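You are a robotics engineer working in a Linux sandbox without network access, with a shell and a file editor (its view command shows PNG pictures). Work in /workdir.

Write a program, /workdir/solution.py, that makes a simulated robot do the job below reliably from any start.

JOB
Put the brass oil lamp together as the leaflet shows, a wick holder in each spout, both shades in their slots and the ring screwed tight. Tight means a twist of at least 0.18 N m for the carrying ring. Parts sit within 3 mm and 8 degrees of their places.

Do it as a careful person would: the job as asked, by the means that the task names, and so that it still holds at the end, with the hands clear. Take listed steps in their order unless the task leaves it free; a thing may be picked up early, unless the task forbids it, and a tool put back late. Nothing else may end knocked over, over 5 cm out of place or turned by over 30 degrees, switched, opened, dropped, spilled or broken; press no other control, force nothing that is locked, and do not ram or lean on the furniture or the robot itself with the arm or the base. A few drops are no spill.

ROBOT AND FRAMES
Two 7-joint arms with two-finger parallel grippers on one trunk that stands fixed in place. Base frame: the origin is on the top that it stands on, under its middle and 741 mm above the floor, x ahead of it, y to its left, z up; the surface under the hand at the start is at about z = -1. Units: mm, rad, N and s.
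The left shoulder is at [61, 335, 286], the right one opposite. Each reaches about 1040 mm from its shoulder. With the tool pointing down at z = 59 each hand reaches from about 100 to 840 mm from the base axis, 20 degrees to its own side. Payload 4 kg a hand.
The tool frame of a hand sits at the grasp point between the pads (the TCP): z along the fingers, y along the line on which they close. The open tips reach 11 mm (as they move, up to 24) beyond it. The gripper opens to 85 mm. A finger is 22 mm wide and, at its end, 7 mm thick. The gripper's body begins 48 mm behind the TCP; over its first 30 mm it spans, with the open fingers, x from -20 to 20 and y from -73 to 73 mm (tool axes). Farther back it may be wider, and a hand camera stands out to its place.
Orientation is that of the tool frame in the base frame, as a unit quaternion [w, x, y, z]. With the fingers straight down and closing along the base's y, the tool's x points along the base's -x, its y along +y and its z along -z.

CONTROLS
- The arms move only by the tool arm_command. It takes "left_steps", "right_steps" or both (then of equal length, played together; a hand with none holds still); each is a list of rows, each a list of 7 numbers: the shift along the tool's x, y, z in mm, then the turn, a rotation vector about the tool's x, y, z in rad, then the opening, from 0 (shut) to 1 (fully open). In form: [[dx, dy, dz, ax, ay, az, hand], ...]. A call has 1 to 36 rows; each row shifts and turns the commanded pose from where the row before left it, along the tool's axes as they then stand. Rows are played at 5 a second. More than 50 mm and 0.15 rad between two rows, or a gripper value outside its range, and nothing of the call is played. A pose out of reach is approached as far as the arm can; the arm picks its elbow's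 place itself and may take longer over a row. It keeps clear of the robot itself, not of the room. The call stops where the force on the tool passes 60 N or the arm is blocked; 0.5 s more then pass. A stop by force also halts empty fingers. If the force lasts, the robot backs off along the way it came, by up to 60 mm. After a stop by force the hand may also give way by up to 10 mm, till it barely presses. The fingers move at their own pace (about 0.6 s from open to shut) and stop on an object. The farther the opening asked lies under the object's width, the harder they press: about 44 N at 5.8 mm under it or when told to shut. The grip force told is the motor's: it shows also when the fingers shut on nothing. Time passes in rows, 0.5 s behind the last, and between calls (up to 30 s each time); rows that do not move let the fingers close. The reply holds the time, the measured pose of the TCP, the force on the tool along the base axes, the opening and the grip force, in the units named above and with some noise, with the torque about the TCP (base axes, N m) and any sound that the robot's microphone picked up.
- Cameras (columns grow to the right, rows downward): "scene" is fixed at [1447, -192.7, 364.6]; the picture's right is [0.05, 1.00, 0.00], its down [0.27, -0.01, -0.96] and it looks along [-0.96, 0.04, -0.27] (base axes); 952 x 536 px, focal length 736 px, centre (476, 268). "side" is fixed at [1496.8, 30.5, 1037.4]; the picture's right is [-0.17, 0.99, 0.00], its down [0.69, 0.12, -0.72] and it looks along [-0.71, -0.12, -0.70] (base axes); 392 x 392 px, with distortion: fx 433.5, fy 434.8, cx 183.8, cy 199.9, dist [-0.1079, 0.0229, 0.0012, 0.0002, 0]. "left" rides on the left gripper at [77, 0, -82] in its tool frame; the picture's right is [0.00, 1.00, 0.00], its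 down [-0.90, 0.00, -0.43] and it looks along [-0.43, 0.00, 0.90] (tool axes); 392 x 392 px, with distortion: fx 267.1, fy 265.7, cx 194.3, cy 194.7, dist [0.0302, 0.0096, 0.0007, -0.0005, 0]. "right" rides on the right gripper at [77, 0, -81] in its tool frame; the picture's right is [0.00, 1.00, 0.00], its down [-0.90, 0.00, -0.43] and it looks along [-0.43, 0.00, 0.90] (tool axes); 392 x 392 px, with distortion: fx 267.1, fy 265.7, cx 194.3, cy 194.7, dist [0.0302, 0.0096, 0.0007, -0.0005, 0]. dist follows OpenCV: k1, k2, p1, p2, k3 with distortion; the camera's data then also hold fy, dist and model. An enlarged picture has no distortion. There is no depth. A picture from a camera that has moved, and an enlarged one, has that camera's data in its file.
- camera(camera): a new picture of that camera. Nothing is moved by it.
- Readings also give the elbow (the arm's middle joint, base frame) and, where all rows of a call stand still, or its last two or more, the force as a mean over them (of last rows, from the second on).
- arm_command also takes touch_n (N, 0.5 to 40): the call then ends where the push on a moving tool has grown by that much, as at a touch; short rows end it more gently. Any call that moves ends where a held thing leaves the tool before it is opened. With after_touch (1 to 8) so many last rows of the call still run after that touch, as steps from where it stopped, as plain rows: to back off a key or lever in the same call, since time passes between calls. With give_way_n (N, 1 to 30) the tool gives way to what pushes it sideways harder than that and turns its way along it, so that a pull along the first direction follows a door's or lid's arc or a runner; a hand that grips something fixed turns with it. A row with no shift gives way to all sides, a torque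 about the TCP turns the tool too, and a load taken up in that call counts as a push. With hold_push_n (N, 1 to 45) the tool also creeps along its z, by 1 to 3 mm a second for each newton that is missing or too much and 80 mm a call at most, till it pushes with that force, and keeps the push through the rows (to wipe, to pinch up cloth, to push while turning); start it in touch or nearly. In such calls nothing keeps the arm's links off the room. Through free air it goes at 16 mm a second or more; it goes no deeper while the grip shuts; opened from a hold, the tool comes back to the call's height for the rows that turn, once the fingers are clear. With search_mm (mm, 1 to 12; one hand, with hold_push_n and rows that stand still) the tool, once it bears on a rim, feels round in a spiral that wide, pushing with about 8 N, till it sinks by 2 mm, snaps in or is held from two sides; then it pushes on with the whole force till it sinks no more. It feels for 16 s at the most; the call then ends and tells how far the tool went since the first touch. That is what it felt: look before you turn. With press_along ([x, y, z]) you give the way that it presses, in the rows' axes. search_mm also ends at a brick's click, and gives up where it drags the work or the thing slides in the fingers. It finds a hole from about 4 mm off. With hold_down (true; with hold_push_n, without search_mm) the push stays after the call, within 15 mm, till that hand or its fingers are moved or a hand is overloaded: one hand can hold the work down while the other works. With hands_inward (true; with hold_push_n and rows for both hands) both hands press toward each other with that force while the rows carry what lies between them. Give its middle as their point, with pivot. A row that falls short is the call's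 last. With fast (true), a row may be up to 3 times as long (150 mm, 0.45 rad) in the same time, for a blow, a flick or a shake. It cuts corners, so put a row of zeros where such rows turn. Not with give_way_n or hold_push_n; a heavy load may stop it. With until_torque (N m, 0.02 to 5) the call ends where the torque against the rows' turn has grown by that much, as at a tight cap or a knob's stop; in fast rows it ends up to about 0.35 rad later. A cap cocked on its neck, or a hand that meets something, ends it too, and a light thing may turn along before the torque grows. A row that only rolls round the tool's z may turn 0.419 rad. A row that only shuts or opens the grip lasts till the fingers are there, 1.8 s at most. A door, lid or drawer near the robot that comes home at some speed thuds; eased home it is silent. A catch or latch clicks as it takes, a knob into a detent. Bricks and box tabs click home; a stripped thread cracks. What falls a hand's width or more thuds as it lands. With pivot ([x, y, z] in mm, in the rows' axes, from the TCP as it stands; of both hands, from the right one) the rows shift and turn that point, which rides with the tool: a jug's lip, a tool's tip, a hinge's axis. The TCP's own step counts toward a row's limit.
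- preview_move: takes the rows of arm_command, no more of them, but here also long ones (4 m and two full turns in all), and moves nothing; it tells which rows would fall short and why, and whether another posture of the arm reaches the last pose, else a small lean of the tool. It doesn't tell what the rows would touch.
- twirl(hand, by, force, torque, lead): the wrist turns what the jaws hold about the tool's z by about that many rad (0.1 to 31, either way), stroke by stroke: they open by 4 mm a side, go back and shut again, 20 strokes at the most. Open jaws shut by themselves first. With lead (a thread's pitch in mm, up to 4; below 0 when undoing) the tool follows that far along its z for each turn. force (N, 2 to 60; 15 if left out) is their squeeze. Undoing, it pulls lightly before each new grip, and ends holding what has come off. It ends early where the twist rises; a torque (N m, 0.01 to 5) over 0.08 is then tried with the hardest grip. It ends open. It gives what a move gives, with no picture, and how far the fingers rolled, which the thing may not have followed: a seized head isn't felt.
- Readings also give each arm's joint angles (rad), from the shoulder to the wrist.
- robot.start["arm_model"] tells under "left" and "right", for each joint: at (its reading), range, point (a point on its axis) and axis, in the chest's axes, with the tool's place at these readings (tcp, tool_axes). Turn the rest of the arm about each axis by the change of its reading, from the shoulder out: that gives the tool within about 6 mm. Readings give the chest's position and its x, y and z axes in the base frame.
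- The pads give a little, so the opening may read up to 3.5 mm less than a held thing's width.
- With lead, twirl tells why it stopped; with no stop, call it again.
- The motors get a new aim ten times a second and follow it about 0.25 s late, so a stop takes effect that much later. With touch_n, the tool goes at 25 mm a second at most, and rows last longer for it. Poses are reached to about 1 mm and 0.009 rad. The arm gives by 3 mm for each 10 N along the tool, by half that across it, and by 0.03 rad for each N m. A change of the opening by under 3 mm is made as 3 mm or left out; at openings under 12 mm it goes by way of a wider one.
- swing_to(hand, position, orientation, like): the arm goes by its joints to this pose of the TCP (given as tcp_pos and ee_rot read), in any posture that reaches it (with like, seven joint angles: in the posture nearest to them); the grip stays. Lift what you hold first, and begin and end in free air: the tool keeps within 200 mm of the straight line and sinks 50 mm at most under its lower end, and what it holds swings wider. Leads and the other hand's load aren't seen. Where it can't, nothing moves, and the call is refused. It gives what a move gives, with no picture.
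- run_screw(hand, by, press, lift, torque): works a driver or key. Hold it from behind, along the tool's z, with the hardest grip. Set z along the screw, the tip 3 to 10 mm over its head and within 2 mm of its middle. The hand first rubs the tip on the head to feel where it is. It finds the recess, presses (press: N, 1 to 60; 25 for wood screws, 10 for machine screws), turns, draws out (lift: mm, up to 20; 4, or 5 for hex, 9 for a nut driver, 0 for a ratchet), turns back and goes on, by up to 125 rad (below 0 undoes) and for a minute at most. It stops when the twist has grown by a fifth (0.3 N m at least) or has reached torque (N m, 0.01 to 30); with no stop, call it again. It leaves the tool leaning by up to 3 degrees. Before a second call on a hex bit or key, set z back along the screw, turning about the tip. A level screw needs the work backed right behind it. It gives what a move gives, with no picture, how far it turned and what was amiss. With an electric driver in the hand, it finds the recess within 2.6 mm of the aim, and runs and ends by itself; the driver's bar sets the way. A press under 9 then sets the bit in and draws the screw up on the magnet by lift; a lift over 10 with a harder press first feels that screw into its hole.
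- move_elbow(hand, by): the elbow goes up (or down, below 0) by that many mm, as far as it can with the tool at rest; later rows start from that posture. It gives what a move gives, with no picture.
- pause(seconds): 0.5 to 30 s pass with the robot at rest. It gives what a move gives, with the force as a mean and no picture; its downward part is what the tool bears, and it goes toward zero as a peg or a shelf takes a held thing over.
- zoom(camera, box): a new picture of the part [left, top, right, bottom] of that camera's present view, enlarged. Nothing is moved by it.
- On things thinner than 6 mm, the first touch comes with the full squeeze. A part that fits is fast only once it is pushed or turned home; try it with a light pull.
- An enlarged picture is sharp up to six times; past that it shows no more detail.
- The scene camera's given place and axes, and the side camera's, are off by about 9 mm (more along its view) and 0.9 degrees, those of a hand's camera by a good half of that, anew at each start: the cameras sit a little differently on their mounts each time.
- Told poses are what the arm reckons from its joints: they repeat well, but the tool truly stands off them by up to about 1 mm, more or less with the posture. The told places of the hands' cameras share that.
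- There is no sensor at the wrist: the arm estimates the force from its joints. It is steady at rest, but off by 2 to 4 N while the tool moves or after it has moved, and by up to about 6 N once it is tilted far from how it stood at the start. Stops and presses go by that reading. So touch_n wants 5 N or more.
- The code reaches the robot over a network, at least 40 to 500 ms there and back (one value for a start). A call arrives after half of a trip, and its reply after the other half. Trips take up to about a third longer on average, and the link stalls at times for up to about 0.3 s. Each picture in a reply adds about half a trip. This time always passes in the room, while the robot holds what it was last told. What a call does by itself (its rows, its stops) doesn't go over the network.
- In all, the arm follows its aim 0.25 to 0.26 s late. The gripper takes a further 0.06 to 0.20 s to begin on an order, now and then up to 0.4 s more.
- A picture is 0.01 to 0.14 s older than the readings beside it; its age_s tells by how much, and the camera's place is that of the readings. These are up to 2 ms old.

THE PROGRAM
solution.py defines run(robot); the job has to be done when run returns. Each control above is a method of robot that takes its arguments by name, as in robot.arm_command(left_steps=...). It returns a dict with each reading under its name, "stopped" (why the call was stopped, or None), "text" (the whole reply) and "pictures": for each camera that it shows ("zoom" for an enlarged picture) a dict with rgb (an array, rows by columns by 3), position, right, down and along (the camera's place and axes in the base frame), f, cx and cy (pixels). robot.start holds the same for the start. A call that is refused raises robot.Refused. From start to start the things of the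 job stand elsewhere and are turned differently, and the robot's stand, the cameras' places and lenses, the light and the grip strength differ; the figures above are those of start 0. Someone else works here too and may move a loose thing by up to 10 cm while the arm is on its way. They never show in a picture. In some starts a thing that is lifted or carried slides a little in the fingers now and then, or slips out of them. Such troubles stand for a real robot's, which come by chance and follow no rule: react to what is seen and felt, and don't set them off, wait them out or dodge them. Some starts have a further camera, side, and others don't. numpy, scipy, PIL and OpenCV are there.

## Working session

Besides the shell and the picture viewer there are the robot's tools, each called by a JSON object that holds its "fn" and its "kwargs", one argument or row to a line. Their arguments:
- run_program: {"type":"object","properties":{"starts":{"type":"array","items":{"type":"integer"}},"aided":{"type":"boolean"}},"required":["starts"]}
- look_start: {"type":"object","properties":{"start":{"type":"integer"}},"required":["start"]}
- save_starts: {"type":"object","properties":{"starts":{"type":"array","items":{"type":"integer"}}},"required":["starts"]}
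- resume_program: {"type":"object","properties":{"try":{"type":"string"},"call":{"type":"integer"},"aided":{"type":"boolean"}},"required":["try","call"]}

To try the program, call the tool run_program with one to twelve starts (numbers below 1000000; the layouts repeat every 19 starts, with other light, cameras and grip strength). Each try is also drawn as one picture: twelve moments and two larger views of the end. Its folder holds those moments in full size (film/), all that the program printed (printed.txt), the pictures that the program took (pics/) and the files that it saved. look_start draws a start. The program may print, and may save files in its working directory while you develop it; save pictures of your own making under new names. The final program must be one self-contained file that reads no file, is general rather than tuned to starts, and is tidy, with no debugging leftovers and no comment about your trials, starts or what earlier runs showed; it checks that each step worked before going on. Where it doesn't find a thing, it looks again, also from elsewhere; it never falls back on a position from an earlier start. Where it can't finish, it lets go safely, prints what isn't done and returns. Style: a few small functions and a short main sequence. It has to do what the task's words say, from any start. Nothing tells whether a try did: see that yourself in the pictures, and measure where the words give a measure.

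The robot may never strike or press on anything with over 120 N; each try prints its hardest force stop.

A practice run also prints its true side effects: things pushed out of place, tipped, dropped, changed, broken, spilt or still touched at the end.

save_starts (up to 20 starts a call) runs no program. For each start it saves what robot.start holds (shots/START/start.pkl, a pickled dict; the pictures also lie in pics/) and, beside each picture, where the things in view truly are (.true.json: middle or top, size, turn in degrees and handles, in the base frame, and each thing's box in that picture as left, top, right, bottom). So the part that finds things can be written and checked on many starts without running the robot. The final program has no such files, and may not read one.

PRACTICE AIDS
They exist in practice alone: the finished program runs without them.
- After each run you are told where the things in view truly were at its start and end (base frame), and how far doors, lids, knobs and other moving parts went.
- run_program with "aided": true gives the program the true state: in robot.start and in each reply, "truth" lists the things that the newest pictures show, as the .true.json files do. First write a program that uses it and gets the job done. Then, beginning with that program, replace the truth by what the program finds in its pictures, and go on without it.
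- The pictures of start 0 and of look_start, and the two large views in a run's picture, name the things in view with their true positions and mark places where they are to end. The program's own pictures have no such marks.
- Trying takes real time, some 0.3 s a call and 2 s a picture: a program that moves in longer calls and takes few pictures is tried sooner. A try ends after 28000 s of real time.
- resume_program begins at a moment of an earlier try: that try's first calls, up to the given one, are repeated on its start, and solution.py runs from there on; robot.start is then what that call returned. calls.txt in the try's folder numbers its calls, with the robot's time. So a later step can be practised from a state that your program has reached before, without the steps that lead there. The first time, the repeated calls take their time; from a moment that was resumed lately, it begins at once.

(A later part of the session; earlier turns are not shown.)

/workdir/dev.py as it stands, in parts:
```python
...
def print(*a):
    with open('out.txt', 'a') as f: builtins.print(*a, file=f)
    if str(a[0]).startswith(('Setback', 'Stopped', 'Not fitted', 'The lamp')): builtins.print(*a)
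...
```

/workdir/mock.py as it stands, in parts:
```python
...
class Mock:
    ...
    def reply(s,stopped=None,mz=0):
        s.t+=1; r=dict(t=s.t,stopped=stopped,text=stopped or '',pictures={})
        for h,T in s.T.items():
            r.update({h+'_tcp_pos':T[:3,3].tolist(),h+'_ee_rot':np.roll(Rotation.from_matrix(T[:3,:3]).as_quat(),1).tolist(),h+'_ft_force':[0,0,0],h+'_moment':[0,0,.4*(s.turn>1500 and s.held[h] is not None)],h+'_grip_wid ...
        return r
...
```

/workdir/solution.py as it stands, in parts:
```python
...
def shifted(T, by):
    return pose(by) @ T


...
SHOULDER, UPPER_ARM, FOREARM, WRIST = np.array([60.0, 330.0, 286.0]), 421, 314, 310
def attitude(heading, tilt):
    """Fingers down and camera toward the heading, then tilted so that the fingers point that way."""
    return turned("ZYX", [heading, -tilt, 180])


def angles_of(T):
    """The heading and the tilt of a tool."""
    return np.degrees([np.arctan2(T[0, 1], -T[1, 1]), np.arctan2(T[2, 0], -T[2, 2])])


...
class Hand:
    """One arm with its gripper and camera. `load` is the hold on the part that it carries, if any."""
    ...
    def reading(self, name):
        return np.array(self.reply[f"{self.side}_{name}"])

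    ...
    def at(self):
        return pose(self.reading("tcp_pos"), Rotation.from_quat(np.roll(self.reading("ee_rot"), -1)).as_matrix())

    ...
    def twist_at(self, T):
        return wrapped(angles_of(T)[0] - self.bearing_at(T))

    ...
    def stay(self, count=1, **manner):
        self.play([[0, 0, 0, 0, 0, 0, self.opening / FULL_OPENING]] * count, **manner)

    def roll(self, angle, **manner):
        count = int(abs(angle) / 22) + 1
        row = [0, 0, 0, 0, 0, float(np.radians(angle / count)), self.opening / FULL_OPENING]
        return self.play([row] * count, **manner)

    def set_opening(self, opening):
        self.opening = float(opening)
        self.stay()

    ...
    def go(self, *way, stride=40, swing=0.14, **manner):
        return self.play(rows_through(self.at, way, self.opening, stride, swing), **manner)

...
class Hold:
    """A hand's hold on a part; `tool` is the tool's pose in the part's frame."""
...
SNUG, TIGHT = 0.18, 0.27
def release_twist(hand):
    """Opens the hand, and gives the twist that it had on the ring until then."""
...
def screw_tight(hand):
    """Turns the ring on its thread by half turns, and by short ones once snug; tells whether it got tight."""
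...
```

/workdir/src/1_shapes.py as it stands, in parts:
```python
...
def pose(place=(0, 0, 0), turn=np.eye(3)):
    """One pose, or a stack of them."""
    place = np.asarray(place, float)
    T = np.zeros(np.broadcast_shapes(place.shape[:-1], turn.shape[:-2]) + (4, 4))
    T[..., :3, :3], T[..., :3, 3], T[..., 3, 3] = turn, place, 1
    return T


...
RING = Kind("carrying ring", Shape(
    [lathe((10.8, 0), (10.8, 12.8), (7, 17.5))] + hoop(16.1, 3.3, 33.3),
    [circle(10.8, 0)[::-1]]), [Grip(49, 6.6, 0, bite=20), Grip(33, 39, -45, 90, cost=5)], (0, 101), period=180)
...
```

```bash
cd /workdir; cat src/4_bench.py
```

```text
# ---------------------------------------------------------------- what stands where

CELL = 5
CELLS = np.mgrid[-300:1100:CELL, -950:550:CELL, 0:1].transpose(1, 2, 3, 0)[:, :, 0].astype(float)
LOOKOUTS = {"left": [(400, 100, 0, 20), (210, 190, 35, -5)],
            "right": [(330, -550, -40, 15), (650, -330, 0, 25), (450, -150, 0, 25), (210, -190, 0, -5)]}


class Bench:
    """The table, the loose parts on it, and the lamp as far as it is built; puzzles are places of unknown brass."""

    def __init__(self):
        self.table, self.loose, self.foot, self.fitted = -4.0, [], None, {}
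        self.free, self.wood = np.zeros((2,) + CELLS.shape[:2], bool)
        self.failed_grasps, self.puzzles, self.bar_yaws = [], [], []

    @property
    def lamp(self):
        return [self.foot, *self.fitted.values()] if self.foot else []

    @property
    def open_seats(self):
        return [seat for seat in STEPS if seat not in self.fitted]

    def spare(self, kind):
        return [part for part in self.loose if part.kind.name == kind.name]

    def missing(self, kind):
        return kind.count - len(self.spare(kind)) - sum(part.kind is kind for part in self.lamp)

    def knows_all(self):
        return self.foot is not None and not any(map(self.missing, KINDS))

    def carrier(self, seat):
        return next(part for part in self.lamp if part.kind is seat.carrier)

    def goal(self, seat):
        return self.carrier(seat).pose @ pose(seat.place)

    def lamp_kind(self):
        """The lamp as one thing to look for."""
        placed = [(part.kind.shape, inv(self.foot.pose) @ part.pose) for part in self.lamp] or [(FOOT.shape, pose())]
        shape = Shape([apply(T, piece) for shape, T in placed for piece in shape.pieces])
        return Kind("lamp", shape, [], period=180)

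    def move_lamp(self, change):
        for part in self.lamp:
            part.pose = change @ part.pose

    def note(self, part, picture):
        """Takes in a part that was just seen, in place of what was believed before."""
        if part.kind in KINDS:
            self.loose = [old for old in self.loose if norm((old.middle - part.middle)[:2]) > 12] + [part]
            if self.missing(part.kind) < 0:
                self.loose.remove(self.spare(part.kind)[0])
        elif self.foot:
            period = max({FONT: 90, BEAM: 180}.get(piece.kind, 15) for piece in self.lamp)
            self.move_lamp(nearest_twin(part, self.foot.pose, period) @ inv(self.foot.pose))
        else:
            self.foot = Part(FOOT, Fit(FOOT.shape, part.pose, [picture], (2, 2, 4, 0.01, 0.01, 5)).pose)
            self.table = self.foot.pose[2, 3]

    def study(self, picture):
        scene = Scene(picture, self.table)
        self.loose = [part for part in self.loose if not scene.lacks(part)]
        scene.votes[scene.covered_by([part for part in self.loose if part.examined])] = 0
        for patch in scene.strangers(self.loose + self.lamp):
            for part in scene.parts_in(patch, KINDS + [self.lamp_kind()]):
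                self.note(part, picture)

    def chart(self, scene):
        picture, colours = scene.picture, scene.picture.colours
        for layer, mask, height in ((self.free, colours.table, 0), (self.wood, colours.wood, WOOD_HEIGHT)):
            pixels = picture.project(CELLS + (self.table + height) * UP)
            layer |= picture.holds(pixels) & (sample(np.float32(mask & ~scene.hidden), pixels) > 0.5)

    def look_around(self, hand):
        """Takes an overview from where the hand is, and a closer picture of all that is new in it."""
        scene = Scene(picture_past_load(hand), self.table)
        self.chart(scene)
        self.loose = [part for part in self.loose if not scene.lacks(part)]
        for patch in scene.strangers(self.loose + self.lamp):
            place = scene.place_of(patch, self.table + 15)
            if scene.covered_by(self.loose + self.lamp)[patch].mean() < 0.95 and norm(place) < 1100:
                self.study(picture_past_load(hand, place, 125))
                unknown = patch & scene.picture.colours.brass & ~grown(scene.covered_by(self.loose + self.lamp), 2)
                places = [scene.place_of(rest, self.table + 15) for rest in patches(unknown, 90 * scene.scale ** 2)]
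                self.puzzles += [place for place in places if self.is_in_sight(place, scene.picture.eye[:3, 3])]
        if self.knows_all():
            self.puzzles.clear()

    def is_in_sight(self, place, eye):
        """Whether the line of sight to a place passes the leaflet by."""
        points = self.fixtures()
        leaflet = cKDTree(points[points[:, 2] > self.table + WOOD_HEIGHT + 1])
        return leaflet.query(np.linspace(place, eye, 60))[0].min() > 20

    def fixtures(self):
        """Points on the wooden blocks, and on a box around the leaflet: the one large thing that is not the lamp."""
        top = np.zeros(self.free.shape, np.uint8)
        fill(top, [np.argwhere(opened(self.free, 3))[:, ::-1]])
        taken = (top > 0) & ~self.free
        tall = large(opened(taken, 40 / CELL), 25000 / CELL ** 2)
        blocks = grown(opened(taken & self.wood, 1), 2) & taken
        wall = CELLS[tall & grown(~tall, 1)][::2]
        points = [CELLS[blocks] + WOOD_HEIGHT * UP, CELLS[::4, ::4][tall[::4, ::4]] + LEAFLET_HEIGHT * UP]
        return np.vstack(points + [wall + z * UP for z in range(LEAFLET_HEIGHT, 0, -25)]) + self.table * UP


def nearest_twin(part, like, period=None):
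    """Of the poses that the part may as well be said to have, the one that is turned most like the given."""
    change, period = inv(part.pose) @ like, period or part.kind.period
    spin = np.degrees(np.arctan2(change[1, 0] - change[0, 1], change[0, 0] + change[1, 1]))
    return part.pose @ turned("z", period * round(spin / period) if period >= 90 else spin)


# ---------------------------------------------------------------- planning

LEAST_GAP, ROUTE_GAP, JAW_PLAY, LEAST_TILT, MOST_TILT = 1.5, 24, 13, -62, 72


def lowest(boxes, T):
    reach = np.minimum((boxes[:, 0:6:2] + boxes[:, 6:]) * T[2, :3], (boxes[:, 1:6:2] - boxes[:, 6:]) * T[2, :3])
    return T[2, 3] + (reach.sum(1) - boxes[:, 6]).min()


def gap(boxes, T, points):
    """The distance, up to 30, between the points and rounded boxes that are mirrored in y."""
    low, high, rounding = boxes[:, 0:6:2], boxes[:, 1:6:2], boxes[:, 6:]
    local = (points - T[:3, 3]) @ T[:3, :3]
    x, y, z = local.T
    np.abs(y, out=y)
    (x0, _, z0), (x1, y1, z1) = low.min(0) - 30, high.max(0) + 30
    near = local[(y < y1) & (x > x0) & (x < x1) & (z > z0) & (z < z1), None]
    outside = np.maximum(np.maximum(low + rounding - near, near - high + rounding), 0)
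    return (np.sqrt(np.einsum("pbk,pbk->pb", outside, outside)) - rounding.T).min(initial=30)


@dataclass(eq=False)
class Hold:
    """A hand's hold on a part; `tool` is the tool's pose in the part's frame."""
    kind: Kind
    tool: np.ndarray
    width: float
    cost: float = 0

    def is_on_shade_faces(self):
        return self.width == SHADE.grips[0].width


class Room:
    """All that a hand has to keep clear of."""

    def __init__(self, bench, without=None):
        parts = [apply(part.pose, part.kind.shape.skin(5)) for part in bench.loose + bench.lamp if part is not without]
        self.table, self.points = bench.table, np.vstack([bench.fixtures(), TRUNK.skin(10), *parts])
        self.tree = cKDTree(self.points)

    def clearance(self, hand, T, opening, load=None):
        boxes, upper_arm = hand_boxes(opening), np.linspace(hand.shoulder, hand.elbow_at(T), 11)
        arm = np.vstack([upper_arm[4:], np.linspace(upper_arm[-1], hand.wrist_at(T), 6)])
        gaps = [gap(boxes, T, self.points), lowest(boxes[2:], T) - self.table - 4,
                self.tree.query(arm, distance_upper_bound=90)[0].min() - 60]
        if load:
            shape, at = load.kind.shape, T @ inv(load.tool)
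            gaps += [gap(shape.bounds, at, self.points), lowest(shape.bounds, at) - self.table,
                     norm(upper_arm - apply(at, shape.middle), axis=1).min() - shape.radius - 60]
        return min(gaps)

    def effort(self, hand, T, opening, depth=0):
        """How hard it is to take or leave a part with the tool at T; infinite where it cannot be done."""
        if not LEAST_TILT < angles_of(T)[1] < MOST_TILT:
            return np.inf
        hover, lifted, _ = approach(T)
        stops = [T, shifted(T, (depth + 15) * UP), shifted(T, depth / 2 * UP), (hover + lifted) / 2, hover]
        total = max(hand.strain(stop) for stop in (stops[0], stops[1], hover))
        total += 4 * max(self.table - lowest(hand_boxes(opening), T), 0) + 10 * abs(T[2, 1])
        for stop in stops:
            if total < np.inf:
                clearance = self.clearance(hand, stop, opening)
                total += 6 / clearance if clearance > LEAST_GAP else np.inf
        return total

    def obstruction(self, eye, part):
        """How far other things reach into the cone of sight from the eye to a part."""
        shares = np.linspace(0.12, 0.9, 30)
        beside = self.tree.query(part.middle + shares[:, None] * (eye - part.middle))[0]
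        return (min(part.kind.shape.radius, 30) * (1 - shares) + 3 - beside).max(initial=0)

    def routes(self, hand, start, end, opening, load=None, margin=ROUTE_GAP):
        """Clear ways between two tool poses that go no higher than they have to, the plainest first."""
        shares = np.linspace(0, 1, 31)[:, None]
        angles = Rotation.from_matrix([start[:3, :3], end[:3, :3]]).as_euler("ZYX", degrees=True)
        headings = [hand.bearing_at(T) + hand.twist_at(T) for T in (start, end)]
        turn, ahead = headings[1] - headings[0], (end - start)[:3, 3] * [1, 1, 0]
        turn = wrapped(turn) if abs(wrapped(turn)) < 30 else turn
        aside = np.cross(UP, ahead) / max(norm(ahead), 1) * np.sin(np.pi * shares)
        at_start, at_end = (self.clearance(hand, T, opening, load) - 0.5 for T in (start, end))
        gaps = np.minimum(np.minimum(at_start + 80 * shares, at_end + 80 * shares[::-1]), margin)[:, 0]
        for bulge, swing in itertools.product((0, 100, -100, 200, -200), (turn, turn - np.copysign(360, turn))):
            if abs(swing) <= max(abs(turn), 270):
                turns = turned("ZYX", angles[0] + shares * [swing, *wrapped(angles[1] - angles[0])[1:]])
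                way = pose(start[:3, 3] + shares * ahead + bulge * aside) @ turns
                way[1:, 2, 3] = min(start[2, 3], end[2, 3]) if load else np.linspace(start, end, 31)[1:, 2, 3]
                way[-1] = end
                if self.lift_clear(hand, way, gaps, opening, load):
                    yield [*way[::3], end]

    def lift_clear(self, hand, way, gaps, opening, load):
        """Lifts the poses of a way, without dips, until each has its gap; tells whether that could be done."""
        def is_clear(T, least):
            in_reach = hand.strain(T) < np.inf or hand.strain(way[0]) > 8
            return in_reach and self.clearance(hand, T, opening, load) >= least

        for T, least in zip(way[1:-1], gaps[1:-1]):
            while not is_clear(T, least):
                T[2, 3] += 20
                if T[2, 3] > SAFE_HEIGHT + 40:
                    return False
        heights = ndimage.maximum_filter1d(way[:, 2, 3], 5)
        way[:, 2, 3] = np.minimum(np.maximum.accumulate(heights), np.maximum.accumulate(heights[::-1])[::-1])
        way[:, 2, 3] = np.interp(range(len(way)), range(0, len(way), 3), way[::3, 2, 3])
        return all(is_clear(T, min(least, 12)) for T, least in zip(way[1:-1], gaps[1:-1]))


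def approach(T):
    """The way in to a part: from behind, along the fingers, and last straight down."""
    lifted = shifted(T, 15 * UP)
    return [lifted @ pose((0, 0, -60)), lifted, T]


def deepest_hold(room, part, grip, tilt):
    """The hold that has the part as deep in the fingers as the table, its neighbours and its seat allow, if any."""
    plumb, turn = (turned("x", grip.roll) @ attitude(grip.heading, angle) for angle in (0, tilt))
    aim = plumb if grip.roll else turn
    twin = min(part.kind.twins(part.pose), key=lambda T: abs((T @ aim)[2, 1]) + (T @ aim)[2, 2])
    slant, snug, wide = angles_of(twin @ turn)[1], hand_boxes(grip.width + 3), hand_boxes(grip.width + JAW_PLAY)
    if not (LEAST_TILT < slant < MOST_TILT and is_level(part.kind, twin @ turn)):
        return None
    keep_off = np.vstack([part.kind.shape.skin(5)] + [SPOUT_RIM] * (part.kind is WICK and not grip.roll))
    around = room.points[[] if part.is_upright() else room.tree.query_ball_point(part.middle, 70)]
    for bite, corner in itertools.product(np.arange(grip.bite, grip.least_bite - 0.1, -0.5), (1, 0.5, 0, -0.5)):
        touch = (corner * np.clip(slant / 30, -1, 1) * min(bite - 11, 0), 0, tip_depth(grip.width) - bite)
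        tool = pose(grip.height * UP) @ turn @ inv(pose(touch))
        if (lowest(snug, twin @ tool) > room.table + grip.tip_gap and gap(snug, tool, keep_off) > 0
                and gap(wide, twin @ tool, around) > LEAST_GAP):
            return Hold(part.kind, tool, grip.width, abs(tilt - grip.tilt) / 10 + (grip.bite - bite) / 10 + grip.cost)
    return None


def holds(room, part):
    """The holds that a part allows as it rests."""
    def is_worth_trying(grip, tilt):
        if part.is_upright():
            return tilt >= -20 and (tilt % 10 == 0 or abs(tilt - grip.tilt) <= 10)
        return tilt % 15 == 0 or not grip.roll

    tries = itertools.product(part.kind.grips, range(-180, 180, 5))
    return filter(None, (deepest_hold(room, part, grip, tilt) for grip, tilt in tries if is_worth_trying(grip, tilt)))


def is_level(kind, T):
    """Whether both fingers of a tool at T are low enough for that kind of part."""
    return abs(T[2, 1]) < {BEAM_ON_EDGE: 0.8, SHADE: 0.65}.get(kind, 0.27)


def stations(room, hand, hold, poses, depth=0):
    """The few easiest of these poses of a part, well apart, as (effort, pose) pairs."""
    chosen = []
    rated = [(room.effort(hand, T @ hold.tool, hold.width + JAW_PLAY, depth), T) for T in poses
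             if is_level(hold.kind, T @ hold.tool) and lowest(hand_boxes(hold.width), T @ hold.tool) > room.table - 2]
    for effort, T in sorted(rated, key=first):
        if effort < np.inf and all(angle_between(T, other) > 25 for _, other in chosen):
            chosen.append((effort, T))
    return chosen[:5]


@dataclass(eq=False)
class Plan:
    """How a hand brings a part from one pose to another: onto a seat, or else onto the table."""
    hand: Hand
    hold: Hold
    part: Part
    start: np.ndarray
    goal: np.ndarray
    seat: Seat
    cost: float

    @property
    def grasp(self):
        return self.start @ self.hold.tool


def plans(bench, hands, part, goals, seat=None, surcharge=0):
    """Ways to bring a part to one of the goals in one hold; the ring's seat needs a hold that can spin it."""
    def drawbacks(hand, T):
        failures = sum(norm((T - old)[:3, 3]) < 15 and angle_between(T, old) < 20 for old in bench.failed_grasps)
        hidden = room.obstruction((approach(T)[0] @ hand.mount)[:3, 3], part)
        return 4 * failures + hidden + angle_between(hand.at, T) / 240

    room, found = Room(bench, without=part), []
    for hold, hand in itertools.product(holds(room, part), hands):
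        cannot_spin = seat and part.kind is RING and lean_of(hold.tool) < 179
        if cannot_spin or not any(is_level(part.kind, goal @ hold.tool) for goal in goals):
            continue
        starts = stations(room, hand, hold, part.kind.twins(part.pose))
        ends = stations(room, hand, hold, goals, seat.depth if seat else 0) if starts else []
        for taking, start in starts:
            cost = surcharge + hold.cost + taking + drawbacks(hand, start @ hold.tool)
            found += [Plan(hand, hold, part, start, goal, seat, cost + leaving + angle_between(start, goal) / 120)
                      for leaving, goal in ends]
    return found


def free_spots(bench, hands, part):
    """Roomy places on the table that both hands can reach, the best first."""
    free = bench.free.copy()
    for other in bench.loose + bench.lamp[:1]:
        free &= norm((CELLS - other.middle)[..., :2], axis=2) > min(other.kind.shape.radius, 100)
    space = ndimage.distance_transform_edt(free)[::4, ::4] * CELL
    rated, spots = [], []
    for spot, around in zip(CELLS[::4, ::4].reshape(-1, 3), space.ravel()):
        if around > part.kind.shape.radius + 5 and spot[0] > 150:
            strain = sum(min(hand.strain(shifted(attitude(0, 0), spot + 100 * UP)), 8) for hand in hands)
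            rated.append((strain + 200 / around + norm(spot - part.middle) / 200, spot))
    for _, spot in sorted(rated, key=first):
        if all(norm(spot - other) > 70 for other in spots):
            spots.append(spot)
    return spots[:5]


def resting_poses(bench, kind, turn, spot):
    """The poses of a part that is so turned on a spot of the table, facing all ways."""
    resting = Part(kind, turn).moved_to(np.zeros(3)).set_on(bench.table)
    return pose(spot) @ turned("z", np.arange(0, 360, 15)[:, None]) @ resting.pose


def plans_to_stand(bench, hands, part, spots):
    """Ways to stand a part upright on one of the spots; one that is on its edge is leaned past its balance."""
    turn = pose()
    if part.is_on_edge():
        facing = np.degrees(np.arctan2(part.pose[0, 1], part.pose[1, 1]))
        turn = turned("zx", [facing, 25 if part.kind is SHADE else 52]) @ part.pose
    elif part.kind is SHADE:
        return []
    return [plan for spot in spots for plan in plans(bench, hands, part, resting_poses(bench, part.kind, turn, spot))]


def plans_to_fit(bench, hands, part, seat):
    return plans(bench, hands, part, seat.kind.twins(bench.goal(seat)), seat) if part.kind is seat.kind else []


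def plans_to_lay(bench, hands, part, spots, seat):
    """Ways to lay a part down anew, such that it is easy to fit or to stand up from there."""
    rated = []
    for spot in spots:
        for T in resting_poses(bench, part.kind, turned("x", part.kind.leans[1]), spot)[::2]:
            laid = Part(part.kind, T)
            onward = plans_to_fit(bench, hands, laid, seat) + plans_to_stand(bench, hands, laid, [spot])
            rated.append((min((plan.cost for plan in onward), default=50), T))
    return [plan for cost, T in sorted(rated, key=first)[:20]
            for plan in plans(bench, hands, part, part.kind.twins(T), surcharge=cost - min(map(first, rated)))]


def choices(bench, hands, seat):
    """Lists of plans that help to fill a seat, the most direct first."""
    spare = bench.spare(seat.kind)
    for part in spare:
        yield plans_to_fit(bench, hands, part, seat)
    neighbours = [(norm(part.middle - spare[0].middle) - part.kind.shape.radius, part)
                  for part in bench.loose if part not in spare]
    for part in spare + [part for distance, part in sorted(neighbours, key=first) if distance < 70]:
        spots = free_spots(bench, hands, part)
        yield plans_to_stand(bench, hands, part, spots)
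        if not part.is_upright() and len(part.kind.leans) > 1:
            yield plans_to_lay(bench, hands, part, spots, seat)
```

```bash
cd /workdir; ls runs | tail -15; ls runs/045_start124 | head; sed -n 735,775p runs/045_start124/calls.txt | cut -c1-220; cat cl.py; cat mk.sh; cat ed.py
```

```text
043_start115
043_start116
044_start104
045_start117
045_start118
045_start119
045_start121
045_start122
045_start123
045_start124
045_start125
045_start126
045_start131
045_start133
046_start122
calls.txt
film
film.png
pics
printed.txt
solution.py
735 1096.8 s arm_command
736 1102.2 s arm_command
737 1103.3 s arm_command
738 1106.0 s arm_command
739 1109.4 s arm_command
740 1110.3 s arm_command
741 1111.8 s arm_command
742 1117.1 s arm_command
743 1118.2 s arm_command
744 1121.1 s arm_command
745 1124.5 s arm_command
746 1125.3 s arm_command
747 1126.6 s arm_command
748 1130.5 s arm_command
749 1131.4 s arm_command
750 1132.5 s arm_command
751 1134.9 s arm_command
752 1135.8 s arm_command
753 1137.1 s arm_command
754 1139.0 s arm_command
755 1140.0 s arm_command
756 1141.1 s arm_command
757 1143.5 s arm_command
758 1144.4 s arm_command
759 1145.9 s arm_command
760 1147.0 s arm_command
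761 1147.2 s preview_move
762 1149.3 s arm_command
763 1149.5 s preview_move
764 1149.7 s preview_move
765 1152.8 s arm_command
766 1154.2 s arm_command
767 1154.4 s zoom
768 1154.8 s zoom
769 1155.2 s zoom
770 1155.9 s preview_move
771 1156.1 s preview_move
772 1159.2 s arm_command
773 1160.1 s arm_command
774 1160.3 s zoom
775 1160.6 s zoom
"""compact call list of a clean run with the hand's place at each picture: python cl.py RUN T0 T1"""
import warnings; warnings.simplefilter('ignore')
from clean_log import *
r=sys.argv[1]; L={l['call']:l for l in load(r)[0]}; last=None; pt=0
for c in (l.split() for l in open(f'runs/{r}/calls.txt')):
    n,t=int(c[0]),float(c[1])
    if float(sys.argv[2])<=t<=float(sys.argv[3]):
        if n in L:
            T=L[n]['at']; same=last is not None and norm((T-last)[:3,3])<2; last=T
            print(f"z{n}" if same else f"\nz{n} t{t:.0f} {T[:3,3].round().astype(int).tolist()}{angles_of(T).round().astype(int).tolist()} f{L[n]['f']:.0f}",end=' ')
        else: print(c[3][0]+(f'{t-pt:.0f}' if c[3][0]!='p' else ''),end=' ')
    pt=t
cat src/*.py dev.py "$@" > solution.py && python -c "import solution"
import glob
def sub(old,new,count=1):
    hits=[f for f in glob.glob('/workdir/src/*.py') if old in open(f).read()]
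    assert len(hits)==1,(len(hits),old[:80])
    s=open(hits[0]).read(); assert count==0 or s.count(old)==count,(s.count(old),old[:80])
    open(hits[0],'w').write(s.replace(old,new))
def between(a,b,new):
    hits=[f for f in glob.glob('/workdir/src/*.py') if a in open(f).read()]
    assert len(hits)==1,(len(hits),a)
    s=open(hits[0]).read(); assert s.count(a)==1,a; i=s.index(a); j=s.index(b,i+1) if b else len(s)
    open(hits[0],'w').write(s[:i]+new+s[j:])
```

```bash
cd /workdir; tail -40 runs/046_start122/solution.py; cat runs/046_start122/printed.txt | head -40 | cut -c1-400; grep -n "RING" src/1_shapes.py src/2_vision.py; cat runs/045_start124/printed.txt | head
```

```text
def run(robot):
    def show(r): print([l for l in r["text"].split("\n") if not l.startswith(("left", "chest"))])
    show(robot.start)
    print(robot.preview_move(right_steps=[[0, 0, 0, 0, 0, 0.3, 0]] * 3)["text"][:400])
    print(robot.preview_move(right_steps=[[0, 0, -30, 0, 0, 0, 0]] * 2)["text"][:400])
    show(robot.arm_command(right_steps=[[0, 0, 0, 0, 0, 0.17, 0]]))
['t: 832.1', 'right_tcp_pos: [404.0, -162.5, 247.0]', 'right_ee_rot: [0.0, 0.934, -0.358, -0.003]', 'right_ft_force: [-2.7, -3.0, 5.0]', 'right_moment: [-0.27, 0.26, 0.07]', 'right_grip_width: 6.8', 'right_grip_force: 43.6', 'right_joint angles: [1.241, 1.213, 2.159, 1.805, 2.108, -2.012, -3.079]', 'right_elbow: [202.1, 40.2, 428.0]', 'right hand out of reach, approached as far as the arm can: row
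right hand would fall short: row 1, 2, 3 (row 1: joint 6, 7 at its end (1 is at the shoulder); short by 1.0 mm and 0.314 rad; another posture of the arm reaches the last pose)
right hand would fall short: row 1, 2 (row 1: joint 6, 7 at its end (1 is at the shoulder); short by 28.0 mm and 0.0 rad; another posture of the arm reaches the last pose)
['t: 832.9', 'right_tcp_pos: [404.0, -162.5, 247.0]', 'right_ee_rot: [0.0, 0.933, -0.359, -0.002]', 'right_ft_force: [-1.9, -2.9, 4.6]', 'right_moment: [-0.24, 0.32, 0.07]', 'right_grip_width: 6.8', 'right_grip_force: 43.6', 'right_joint angles: [1.223, 1.241, 2.19, 1.805, 2.094, -2.053, -3.056]', 'right_elbow: [211.0, 41.1, 416.8]', 'right hand out of reach, approached as far as the arm can: row 
src/1_shapes.py:280:RING = Kind("carrying ring", Shape(
src/1_shapes.py:298:KINDS = [VASE, BALL, FONT, WICK, COVER, BEAM, SPOOL, COLLAR, RING, SHADE]
src/1_shapes.py:302:         Seat(RING, FOOT, 198 * UP, 12, 8),
Setback: the right hand did not get through.
Setback: the carrying ring does not sit in its place.
Not fitted: carrying ring, shade, shade.
```

```bash
cd /workdir; sed -n 225,303p src/1_shapes.py; cat > probe124.py <<'EOF'


def run(robot):
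    hand = Hand.__new__(Hand)
    hand.robot, hand.side, hand.reply = robot, "right", robot.start
    hand.opening, hand.heard_fall, hand.outward = 0.0, False, -1
    hand.shoulder = SHOULDER * [1, -1, 1]
    hand.load = Hold(RING, pose(), RING.grips[0].width)
    play = Hand.play

    def loud(self, rows, **manner):
        ok = play(self, rows, **manner)
        print(ok, len(rows), np.round(np.sum(rows, 0)[:6], 2).tolist(), self.at[:3, 3].round(1).tolist(),
              angles_of(self.at).round(1).tolist(), "w", self.reading("grip_width"), "F", self.reading("ft_force").tolist(),
              "M", self.reading("moment").tolist(), self.reply["stopped"])
        return ok

    Hand.play = loud
    print(robot.start["text"][:1500])
    print(screw_tight(hand))
EOF
cat src/*.py probe124.py > solution.py; python -c "import solution"
```

```text
    place: np.ndarray
    depth: float
    leeway: float = 6
    release: float = -2


ROD_TOP, ROD_SHOULDER, BORE, SPOUT_TOP, SHADE_RACK_FLOOR = 210, 192, 6.05, 30, 6
WOOD_HEIGHT, LEAFLET_HEIGHT = 16, 270
SPOUTS = box((-43.8, 43.8), (-43.8, 43.8), [0])
SLOTS = box((-72, 72), [0], [0])

PIN = lathe((3, ROD_SHOULDER), (3, 208.2), (2, ROD_TOP))
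BAR_EDGE = lathe((0.7, 22), (0.7, ROD_SHOULDER - 0.7), (0.5, ROD_SHOULDER - 0.2), (0, ROD_SHOULDER))[::2]
BAR = np.vstack([BAR_EDGE + corner for corner in oblong(8.6, 4.6, 0)])
ROD = Shape([BAR, PIN], [oblong(9.8, 5.8, ROD_SHOULDER - 0.5), circle(2, ROD_TOP)])
FOOT = Kind("foot", Shape(
    [lathe((66.5, 0), (66.5, 4), (55, 9), (40, 15), (22, 20), (20, 22)), BAR, PIN],
    [circle(20, 22)]), [], period=180)
VASE = Kind("vase", Shape(
    [lathe((17, 0), (17, 4), (12, 8)), lathe((10.5, 35), (14, 39), (14, 42)),
     lathe((12, 8), (15.5, 11), (18.3, 15), (19.7, 19), (19.7, 23), (18.2, 27), (15, 31), (10.5, 36))],
    [circle(14, 42), circle(BORE, 42), circle(17, 0)[::-1], circle(BORE, 0)[::-1]]),
    [Grip(21, 39.4, 57)], (0, 82, 108, 180))
BALL = Kind("ball", Shape(
    [lathe((11, 0), (14.5, 3), (16, 6.5), (16.4, 10), (16, 13.5), (14.5, 17), (11, 20))],
    [circle(BORE, 20)]), [Grip(10, 32, 55)])
FONT = Kind("font", Shape(
    [lathe((18, 0), (26, 7), (27.8, 14), (27.8, 21), (27, 28), (24, 36))]
    + [lathe((4, 4), (9.4, 11), (9.4, SPOUT_TOP)) + spout for spout in SPOUTS]
    + [apply(turned("yz", [96, a]), lathe((5, 24), (5, 56))) + 15.5 * UP for a in range(45, 360, 90)],
    [circle(24, 36), oblong(10.6, 6.6, 36)] + [circle(r, SPOUT_TOP) + spout for spout in SPOUTS for r in (6.4, 9.4)]),
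    [Grip(18, 55.5, 35, heading, bite=11) for heading in (0, 90)], period=180)
FONT_HOLE = Shape([box((-5.3, 5.3), (-3.3, 3.3), (35.98, 36))])
COTTON = Shape([lathe((3.1, 26), (3.1, 34), (2, 37))])
SPOUT_RIM = lathe((11, 5), (11, 8), (11, 10.5))
WICK = Kind("wick holder", Shape(
    [lathe((2.6, 0), (3.8, 2), (3.8, 12)), lathe((7.3, 12), (7.3, 23), (5, 26)), *COTTON.pieces],
    [circle(5, 26)]),
    [Grip(20, 14.8, 10, bite=6, least_bite=1), Grip(20, 14.8, 10, bite=3, least_bite=1, tip_gap=3.8, cost=6)]
    + [Grip(18.5, 37, 0, 0, roll, 6, cost=20) for roll in (-90, 90)], (0, 90), count=4)
COVER = Kind("font cover", Shape(
    [lathe((24.4, 0), (24.4, 8), (18.8, 11.5), (11, 14))],
    [circle(BORE, 14), circle(24.4, 8)]), [Grip(7, 48.8, 25)])
BEAM = Kind("shade arm", Shape(
    [box((-90, 90), (-8, 8), (0, 12))],
    [oblong(180, 16, 12), oblong(10.6, 6.6, 12)] + [oblong(15.5, 4.3, 12) + slot for slot in SLOTS]),
    [Grip(15, 16, 25)], period=180)
BEAM_ON_EDGE = Kind(BEAM.name, Shape([box((-90, 90), (-6, 6), (0, 16))], [oblong(180, 12, 16)]),
                    [Grip(16, 12, 0, bite=5)], period=180)
SPOOL = Kind("spool", Shape(
    [lathe((14, 0), (13.5, 4), (9, 7)), lathe((9, 7), (10, 20), (9, 33)), lathe((9, 33), (13.5, 36), (14, 40))],
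    [circle(14, 40), circle(BORE, 40), circle(14, 0)[::-1], circle(BORE, 0)[::-1]]), [Grip(38, 28, 20)], (0, 90))
COLLAR = Kind("collar", Shape(
    [lathe((14, 0), (16, 2), (16, 10), (14, 12))],
    [circle(6.3, 12)]), [Grip(9, 31.5, 15)])
RING = Kind("carrying ring", Shape(
    [lathe((10.8, 0), (10.8, 12.8), (7, 17.5))] + hoop(16.1, 3.3, 33.3),
    [circle(10.8, 0)[::-1]]), [Grip(49, 6.6, 0, bite=20), Grip(33, 39, -45, 90, cost=5)], (0, 101), period=180)
LEAF = [(11.7, 11), (20.6, 25), (22.7, 50.5), (14, 62.5), (0, 68.5)]
LEAF_CORNERS = np.array([(20.6, 0, 25), (22.7, 0, 50.5), (0, 0, 68.5), (-14, 0, 62.5)])
SHADE = Kind("shade", Shape(
    [plate(3, (7, 0), (7, 11)), plate(3, *LEAF)],
    [np.array([[x, -1.5, z], [x, 1.5, z], [u, 1.5, w], [u, -1.5, w]]) * [side, side, 1]
     for (x, z), (u, w) in zip(LEAF[1:3], LEAF[2:]) for side in (-1, 1)]),
    [Grip(50, 3, 0, bite=18, least_bite=10), Grip(48, 45.5, 75, 90, least_bite=1, tip_gap=-1.3, cost=5)]
    + [Grip(34.2, 68.5, 0, 0, roll, 3, least_bite=1, tip_gap=-1.3, cost=8) for roll in (-90, 90)],
    (0, 90, 10), period=180, count=2)


def on_rod(kind, height):
    return Seat(kind, FOOT, height * UP, ROD_TOP - height, np.clip(ROD_SHOULDER - height - 3, 3, 12))


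KINDS = [VASE, BALL, FONT, WICK, COVER, BEAM, SPOOL, COLLAR, RING, SHADE]
STEPS = [on_rod(VASE, 22), on_rod(BALL, 64), on_rod(FONT, 84),
         *[Seat(WICK, FONT, spout + 18 * UP, 12, release=3.5) for spout in SPOUTS],
         on_rod(COVER, 120), on_rod(BEAM, 134), on_rod(SPOOL, 146), on_rod(COLLAR, 186),
         Seat(RING, FOOT, 198 * UP, 12, 8),
         *[Seat(SHADE, BEAM, slot + UP, 11, release=-4) for slot in SLOTS]]
```

{"fn": "resume_program", "kwargs": {
  "try": "045_start124",
  "call": 747
}}

```text
start 124: the program ran to its end; ended at 1143 s after 10 calls; force stops 0; side effects: none; picture: runs/047_start124/film.png
truly, at the start (base frame, mm): lamp foot middle [405.0, -79.0, 100.0], turned 84.0 degrees; vase turning middle [543.0, -289.0, 16.0], turned 145.0 degrees; ball turning middle [295.0, 26.0, 5.0], turned 114.0 degrees; oil font middle [671.0, -150.0, 13.0], turned 18.0 degrees; wick holder middle [508.0, -219.0, 14.0], turned -2.0 degrees; wick holder middle [352.0, 55.0, 14.0], turned 177.0 degrees; wick holder middle [286.0, -149.0, 14.0], turned -12.0 degrees; wick holder middle [235.0, 200.0, 14.0], turned 43.0 degrees; font cover middle [580.0, -11.0, 2.0], turned 60.0 degrees; shade arm middle [797.0, -222.0, 1.0], turned -103.0 degrees; lamp shade middle [202.0, 67.0, 35.0], turned 125.0 degrees; lamp shade middle [161.0, 126.0, 35.0], turned 125.0 degrees; spool turning middle [394.0, 128.0, 15.0], turned -91.0 degrees; wooden collar middle [250.0, -20.0, 1.0], turned 104.0 degrees; carrying ring middle [64.0, 215.0, 3.0], turned -57.0 degrees; oil lamp leaflet middle [398.0, -426.0, 128.0], turned 155.0 degrees
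truly, at the end (base frame, mm): lamp foot middle [405.0, -78.0, 100.0], turned 84.0 degrees; vase turning middle [406.0, -79.0, 38.0], turned 122.0 degrees; ball turning middle [406.0, -79.0, 69.0], turned 79.0 degrees; oil font middle [405.0, -78.0, 97.0], turned 84.0 degrees; wick holder middle [367.0, -29.0, 116.0], turned 6.0 degrees; wick holder middle [444.0, -126.0, 116.0], turned 170.0 degrees; wick holder middle [454.0, -39.0, 116.0], turned -50.0 degrees; wick holder middle [356.0, -117.0, 116.0], turned 35.0 degrees; font cover middle [405.0, -77.0, 122.0], turned 69.0 degrees; shade arm middle [405.0, -79.0, 135.0], turned -96.0 degrees; lamp shade middle [202.0, 67.0, 35.0], turned 125.0 degrees; lamp shade middle [161.0, 126.0, 35.0], turned 125.0 degrees; spool turning middle [405.0, -78.0, 161.0], turned -97.0 degrees; wooden collar middle [406.0, -78.0, 187.0], turned 98.0 degrees; carrying ring middle [405.0, -78.0, 220.0], turned -150.0 degrees; shade block middle [181.0, 96.0, 3.0], turned 125.0 degrees
t: 1126.6
left_tcp_pos: [379.9, 559.6, 380.4]
left_ee_rot: [0.0, 0.966, 0.26, 0.0]
left_ft_force: [0.7, 0.1, -0.5]
left_mean force: [0.76, 0.08, -0.59]
left_moment: [-0.01, 0.01, -0.02]
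left_grip_width: 85.1
left_grip_force: 0.2
left_joint angles: [-0.641, 0.19, -0.019, 1.408, 0.003, 1.541, 0.098]
left_elbow: [121.0, 382.1, 698.9]
right_tcp_pos: [404.6, -78.7, 247.0]
right_ee_rot: [-0.001, 0.492, 0.871, -0.002]
right_ft_force: [3.7, 0.8, -0.9]
right_mean force: [2.63, 0.46, -0.91]
right_moment: [0.04, 0.28, -0.14]
right_grip_width: 6.8
right_grip_force: 19.5
right_joint angles: [-0.145, 0.96, -1.679, 1.618, 0.953, 1.634, 0.586]
right_elbow: [396.1, -391.0, 532.0]
right joints allow a turn about the tool's z of: [4.363, -2.618]
chest position: [0.2, 0.1, 285.8]
chest axes: [[1.0, 0.0, 0.0], [0.0, 1.0, 0.0], [0.0, 0.0, 1.0]]
False 9 [0.0, 0.0, 0.0, 0.0, 0.0, 3.14] [404.4, -78.8, 246.8] [57.9, 0.0] w 6.8 F [4.4, 2.1, 0.9] M [-0.25, 0.64, -0.23] stopped in row 4 (right hand): the torque grew by the amount asked; the commanded pose is now the measured one
True 1 [0.0, 0.0, 0.0, 0.0, 0.0, 0.17] [404.3, -78.8, 246.7] [48.3, 0.0] w 6.8 F [3.2, 1.6, 0.8] M [-0.18, 0.51, 0.11] None
True 2 [0.0, 0.0, 0.0, 0.0, 0.0, 0.0] [404.3, -78.8, 246.7] [48.2, 0.0] w 6.8 F [2.7, 1.3, 0.6] M [-0.18, 0.5, 0.02] None
True 6 [0.0, 0.0, 0.0, 0.0, 0.0, 0.0] [404.4, -78.8, 246.7] [47.8, 0.0] w 54.7 F [1.7, 1.1, 0.5] M [-0.11, 0.19, -0.11] None
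True 1 [0.21, 0.08, 1.7, -0.0, -0.0, 0.0] [404.5, -78.5, 245.4] [47.8, 0.0] w 54.7 F [1.7, 1.4, 1.7] M [-0.11, 0.25, -0.07] None
True 1 [0.0, 0.0, 0.0, 0.0, 0.0, 0.0] [404.3, -78.5, 245.2] [48.0, 0.0] w 6.8 F [1.6, 1.5, 2.0] M [-0.16, 0.23, -0.03] None
False 5 [0.0, 0.0, 0.0, 0.0, 0.0, 1.87] [404.3, -78.5, 245.1] [32.6, 0.0] w 6.8 F [1.6, 1.1, -0.2] M [-0.07, 0.25, -0.44] stopped in row 2 (right hand): the torque grew by the amount asked; the commanded pose is now the measured one
True 1 [0.0, 0.0, 0.0, 0.0, 0.0, 0.17] [404.0, -78.8, 244.9] [23.7, 0.0] w 9.1 F [0.7, -0.3, 2.5] M [-0.01, 0.13, 0.31] None
True 2 [0.0, 0.0, 0.0, 0.0, 0.0, 0.0] [404.0, -78.8, 244.9] [23.7, 0.0] w 9.1 F [0.2, 0.2, 1.8] M [-0.03, 0.13, 0.26] None
True 6 [0.0, 0.0, 0.0, 0.0, 0.0, 0.0] [404.6, -78.5, 245.0] [22.8, -0.0] w 55.1 F [1.2, 0.1, 2.0] M [0.07, 0.13, -0.21] None
True
```

```bash
cd /workdir; cat > probe_head.py <<'EOF'


def loud_hand(robot, side):
    hand = Hand.__new__(Hand)
    out = 1 if side == "left" else -1
    hand.robot, hand.side, hand.reply = robot, side, robot.start
    hand.opening, hand.heard_fall, hand.outward = 0.0, False, out
    hand.shoulder = SHOULDER * [1, out, 1]
    hand.load = Hold(RING, pose(), RING.grips[0].width)
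    play = Hand.play

    def loud(self, rows, **manner):
        ok = play(self, rows, **manner)
        print(int(ok), len(rows), round(np.degrees(np.sum(rows, 0)[5])), "t", self.reply["t"], "z", self.at[2, 3].round(1),
              "h", angles_of(self.at)[0].round(1), "w", self.reading("grip_width"), "g", self.reading("grip_force"),
              "Mz", self.reading("moment")[2], (self.reply["stopped"] or "")[:16])
        return ok

    Hand.play = loud
    return hand
EOF
cat > probe124.py <<'EOF'


def run(robot):
    hand = loud_hand(robot, "right")
    print([k for k in robot.start if k.startswith("right")])
    axis, twist = hand.at[:3, 3], 0
    for stroke in range(3):
        before = hand.at
        angle = 30 if twist > SNUG else hand.twist_at(before) + 95
        if not hand.roll(angle, hold_push_n=6, until_torque=0.33):
            hand.roll(10)
        twist = release_twist(hand)
        print("twist", round(twist, 2))
        hand.go(shifted(attitude(angles_of(hand.at)[0], 0), axis))
        hand.set_opening(0)
        if stroke:
            hand.stay(3)
EOF
cat src/*.py probe_head.py probe124.py > solution.py; python -c "import solution"
```

```text
(no output)
```

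{"fn": "resume_program", "kwargs": {
  "try": "045_start124",
  "call": 747
}}

```text
start 124: the program ran to its end; ended at 1156 s after 20 calls; force stops 0; side effects: lamp ring is still touched; picture: runs/048_start124/film.png
truly, at the start (base frame, mm): lamp foot middle [405.0, -79.0, 100.0], turned 84.0 degrees; vase turning middle [543.0, -289.0, 16.0], turned 145.0 degrees; ball turning middle [295.0, 26.0, 5.0], turned 114.0 degrees; oil font middle [671.0, -150.0, 13.0], turned 18.0 degrees; wick holder middle [508.0, -219.0, 14.0], turned -2.0 degrees; wick holder middle [352.0, 55.0, 14.0], turned 177.0 degrees; wick holder middle [286.0, -149.0, 14.0], turned -12.0 degrees; wick holder middle [235.0, 200.0, 14.0], turned 43.0 degrees; font cover middle [580.0, -11.0, 2.0], turned 60.0 degrees; shade arm middle [797.0, -222.0, 1.0], turned -103.0 degrees; lamp shade middle [202.0, 67.0, 35.0], turned 125.0 degrees; lamp shade middle [161.0, 126.0, 35.0], turned 125.0 degrees; spool turning middle [394.0, 128.0, 15.0], turned -91.0 degrees; wooden collar middle [250.0, -20.0, 1.0], turned 104.0 degrees; carrying ring middle [64.0, 215.0, 3.0], turned -57.0 degrees; oil lamp leaflet middle [398.0, -426.0, 128.0], turned 155.0 degrees
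truly, at the end (base frame, mm): lamp foot middle [405.0, -78.0, 100.0], turned 83.0 degrees; vase turning middle [407.0, -79.0, 38.0], turned 120.0 degrees; ball turning middle [407.0, -78.0, 69.0], turned 77.0 degrees; oil font middle [405.0, -78.0, 97.0], turned 82.0 degrees; wick holder middle [368.0, -28.0, 116.0], turned 5.0 degrees; wick holder middle [443.0, -127.0, 116.0], turned 168.0 degrees; wick holder middle [455.0, -40.0, 116.0], turned -52.0 degrees; wick holder middle [356.0, -116.0, 116.0], turned 33.0 degrees; font cover middle [405.0, -77.0, 122.0], turned 67.0 degrees; shade arm middle [405.0, -79.0, 135.0], turned -97.0 degrees; lamp shade middle [202.0, 67.0, 35.0], turned 125.0 degrees; lamp shade middle [161.0, 126.0, 35.0], turned 125.0 degrees; spool turning middle [405.0, -78.0, 161.0], turned -98.0 degrees; wooden collar middle [406.0, -78.0, 187.0], turned 96.0 degrees; carrying ring middle [405.0, -78.0, 220.0], turned -165.0 degrees; shade block middle [181.0, 96.0, 3.0], turned 125.0 degrees
['right_tcp_pos', 'right_ee_rot', 'right_ft_force', 'right_mean force', 'right_moment', 'right_grip_width', 'right_grip_force', 'right_joint angles', 'right_elbow', "right joints allow a turn about the tool's z of"]
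0 9 180 t 1130.5 z 246.8 h 57.9 w 6.8 g 19.5 Mz -0.23 stopped in row 4
1 1 10 t 1131.4 z 246.7 h 48.3 w 6.8 g 19.7 Mz 0.11 
1 2 0 t 1132.5 z 246.7 h 48.2 w 6.8 g 20.7 Mz 0.02 
1 6 0 t 1134.9 z 246.7 h 47.8 w 54.7 g 0.0 Mz -0.11 
twist 0.13
1 1 0 t 1135.8 z 246.7 h 47.8 w 54.7 g 0.1 Mz -0.12 
1 1 0 t 1137.1 z 246.7 h 48.1 w 6.8 g 19.4 Mz 0.07 
0 5 107 t 1138.9 z 246.2 h 24.2 w 9.1 g 20.2 Mz 0.53 stopped in row 2
1 1 10 t 1139.8 z 246.2 h 14.0 w 11.8 g 19.9 Mz 0.28 
1 2 0 t 1140.9 z 246.2 h 14.0 w 11.8 g 19.3 Mz 0.24 
1 6 0 t 1143.2 z 246.1 h 13.2 w 54.7 g 0.0 Mz -0.08 
twist 0.32
1 1 0 t 1144.1 z 247.2 h 13.2 w 54.7 g 0.0 Mz -0.08 
1 1 0 t 1145.6 z 246.9 h 13.9 w 11.0 g 20.0 Mz 0.22 
1 3 0 t 1146.8 z 246.9 h 13.9 w 11.0 g 19.5 Mz 0.22 
0 2 30 t 1148.1 z 246.6 h 4.6 w 13.3 g 20.0 Mz 0.4 stopped in row 2
1 1 10 t 1149.0 z 246.6 h -5.3 w 15.2 g 19.6 Mz 0.39 
1 2 0 t 1150.0 z 246.6 h -5.4 w 15.2 g 19.6 Mz 0.29 
1 6 0 t 1152.3 z 246.4 h -6.3 w 55.1 g 0.0 Mz -0.05 
twist 0.34
1 1 0 t 1153.2 z 247.2 h -6.3 w 55.1 g 0.0 Mz -0.1 
1 1 0 t 1154.7 z 247.2 h -5.5 w 15.2 g 20.0 Mz 0.52 
1 3 0 t 1156.0 z 247.2 h -5.6 w 15.2 g 19.9 Mz 0.5
```

```bash
cd /workdir; cp versions/v27.py solution.py; cat dev.py | head -70; ls runs/*/out.txt 2>/dev/null | wc -l; ls runs/*/out.txt | tail -3
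```

```text
import pickle, time, builtins, traceback
import warnings; warnings.simplefilter("ignore")
np.set_printoptions(precision=2, suppress=True, linewidth=200)
LOG, T0 = [], time.time()
def print(*a):
    with open('out.txt', 'a') as f: builtins.print(*a, file=f)
    if str(a[0]).startswith(('Setback', 'Stopped', 'Not fitted', 'The lamp')): builtins.print(*a)
def show(T): return f"{T[:3,3]} {Rotation.from_matrix(T[:3,:3]).as_euler('ZYX',degrees=True)}"
_picture = Hand.picture
def picture(self, *a, **k):
    p = _picture(self, *a, **k); p.n = len(LOG)
    LOG.append(dict(png=cv2.imencode('.png', p.rgb.astype(np.uint8))[1], f=p.f, cx=p.centre[0]+.5, cy=p.centre[1]+.5, eye=p.eye, at=self.at, side=self.side,
                    w=float(self.reading('grip_width')), q=self.reading('joint angles'), tag=traceback.extract_stack()[-2].name, t=self.reply['t'], fits=[], truth=self.robot.truth))
    return p
Hand.picture = picture
class Spy:
    def __init__(s, robot): s.robot, s.start, s.Refused, s.n, s.truth = robot, robot.start, robot.Refused, 0, None
    def __getattr__(s, name):
        def call(**k):
            s.n += 1
            try: r = getattr(s.robot, name)(**k)
            except s.Refused as e: print(f'#{s.n}', name, 'REFUSED', str(e)[:200]); raise
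            if name == 'zoom': s.truth = r.get('truth')
            elif name == 'preview_move':
                if 'every row is in reach' not in r['text']: print(f'#{s.n} preview', len(list(k.values())[0]), r['text'][:230].replace('\n', ' '))
            else:
                h = k.get('hand') or ('left' if 'left_steps' in k else 'right')
                ex = [l[:260] for l in r['text'].split('\n') if not l.startswith(('t:', 'left_', 'right_', 'chest', 'hardest', 'stops so')) and 'joints allow' not in l]
                T = pose(r[h+'_tcp_pos'], Rotation.from_quat(np.roll(r[h+'_ee_rot'], -1)).as_matrix())
                who = [f.name for f in traceback.extract_stack()[:-1] if f.name not in ('play', 'go', 'move')][-1]
                print(f'#{s.n} t{r["t"]}', who, h[0], show(T), 'w', r[h+'_grip_width'], 'F', r[h+'_ft_force'], 'Mz', r[h+'_moment'][2], 'q', np.round(r[h+'_joint angles'], 1), *ex)
            return r
        return call
_run = run
def run(robot):
    try: _run(Spy(robot))
    except Exception: print(traceback.format_exc()); builtins.print(traceback.format_exc()[-150:])
    finally:
        pickle.dump(LOG, open('log.pkl', 'wb')); print('real', round(time.time()-T0), 'cpu', round(time.process_time()))
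_Fit = Fit.__init__
def _fit(self, shape, guess, pictures, *a, **k):
    _Fit(self, shape, guess, pictures, *a, **k)
    name = next((n for n, v in globals().items() if v is shape or isinstance(v, Kind) and v.shape is shape), None)
    if hasattr(pictures[0], 'n'): LOG[pictures[0].n]['fits'].append((name, self.pose, self.quality, guess))
Fit.__init__ = _fit
def safe(f, *a):
    try: return f and f(*a)
    except Exception as e: print('   hook error', repr(e))
def hook(name, before=None, after=None):
    f = globals()[name]
    def g(*a, **k):
        s = safe(before, *a)
        try: r = f(*a, **k)
        except Setback as e: print('   !!', name, e); raise
        safe(after, r, s, *a)
        return r
    globals()[name] = g
def nearest_truth(hand, part):
    mid = apply(part.pose, part.kind.shape.bounds[0, 4:6].mean() * UP)
    ts = [t for t in hand.robot.truth or [] if part.kind.name in t['name']]
    if not ts: return ''
    t = min(ts, key=lambda t: norm(mid - t['centre']))
    return f"err {mid - t['centre']} true yaw {t['yaw']} tilt {t['tilt']}"
def quals(): return f"pic {len(LOG)-1} q {np.array([f[2] for f in LOG[-1]['fits']][-14:])}"
hook('survey', after=lambda r, s, b, h, *a: print('   table', round(b.table, 1), 'foot', b.foot and show(b.foot.pose), 'puzzles', np.round(b.puzzles).tolist(), 'missing', [k.name for k in KINDS if b.missing(k)], [(p.kind.name[:5], *p.middle[:2].round().astype(int).tolist(), round(lean_of(p.pose))) for p in b.loose]))
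hook('advance', before=lambda b, h, seat: print('==', seat.kind.name, show(b.spare(seat.kind)[0].pose), 'cpu', round(time.process_time()), 'call', h[0].robot.n))
hook('examine', after=lambda r, s, b, h, k, p: print('   examined', k.name, p, b.loose[-1].examined and show(b.loose[-1].pose), nearest_truth(h[0], b.loose[-1]), 'pic', len(LOG) - 1))
hook('locate', after=lambda r, s, k, sc, *a: print('   located', len(sc), round(r[0], 2), show(r[1].pose)))
127
runs/042_start84/out.txt
runs/042_start87/out.txt
runs/042_start93/out.txt
```

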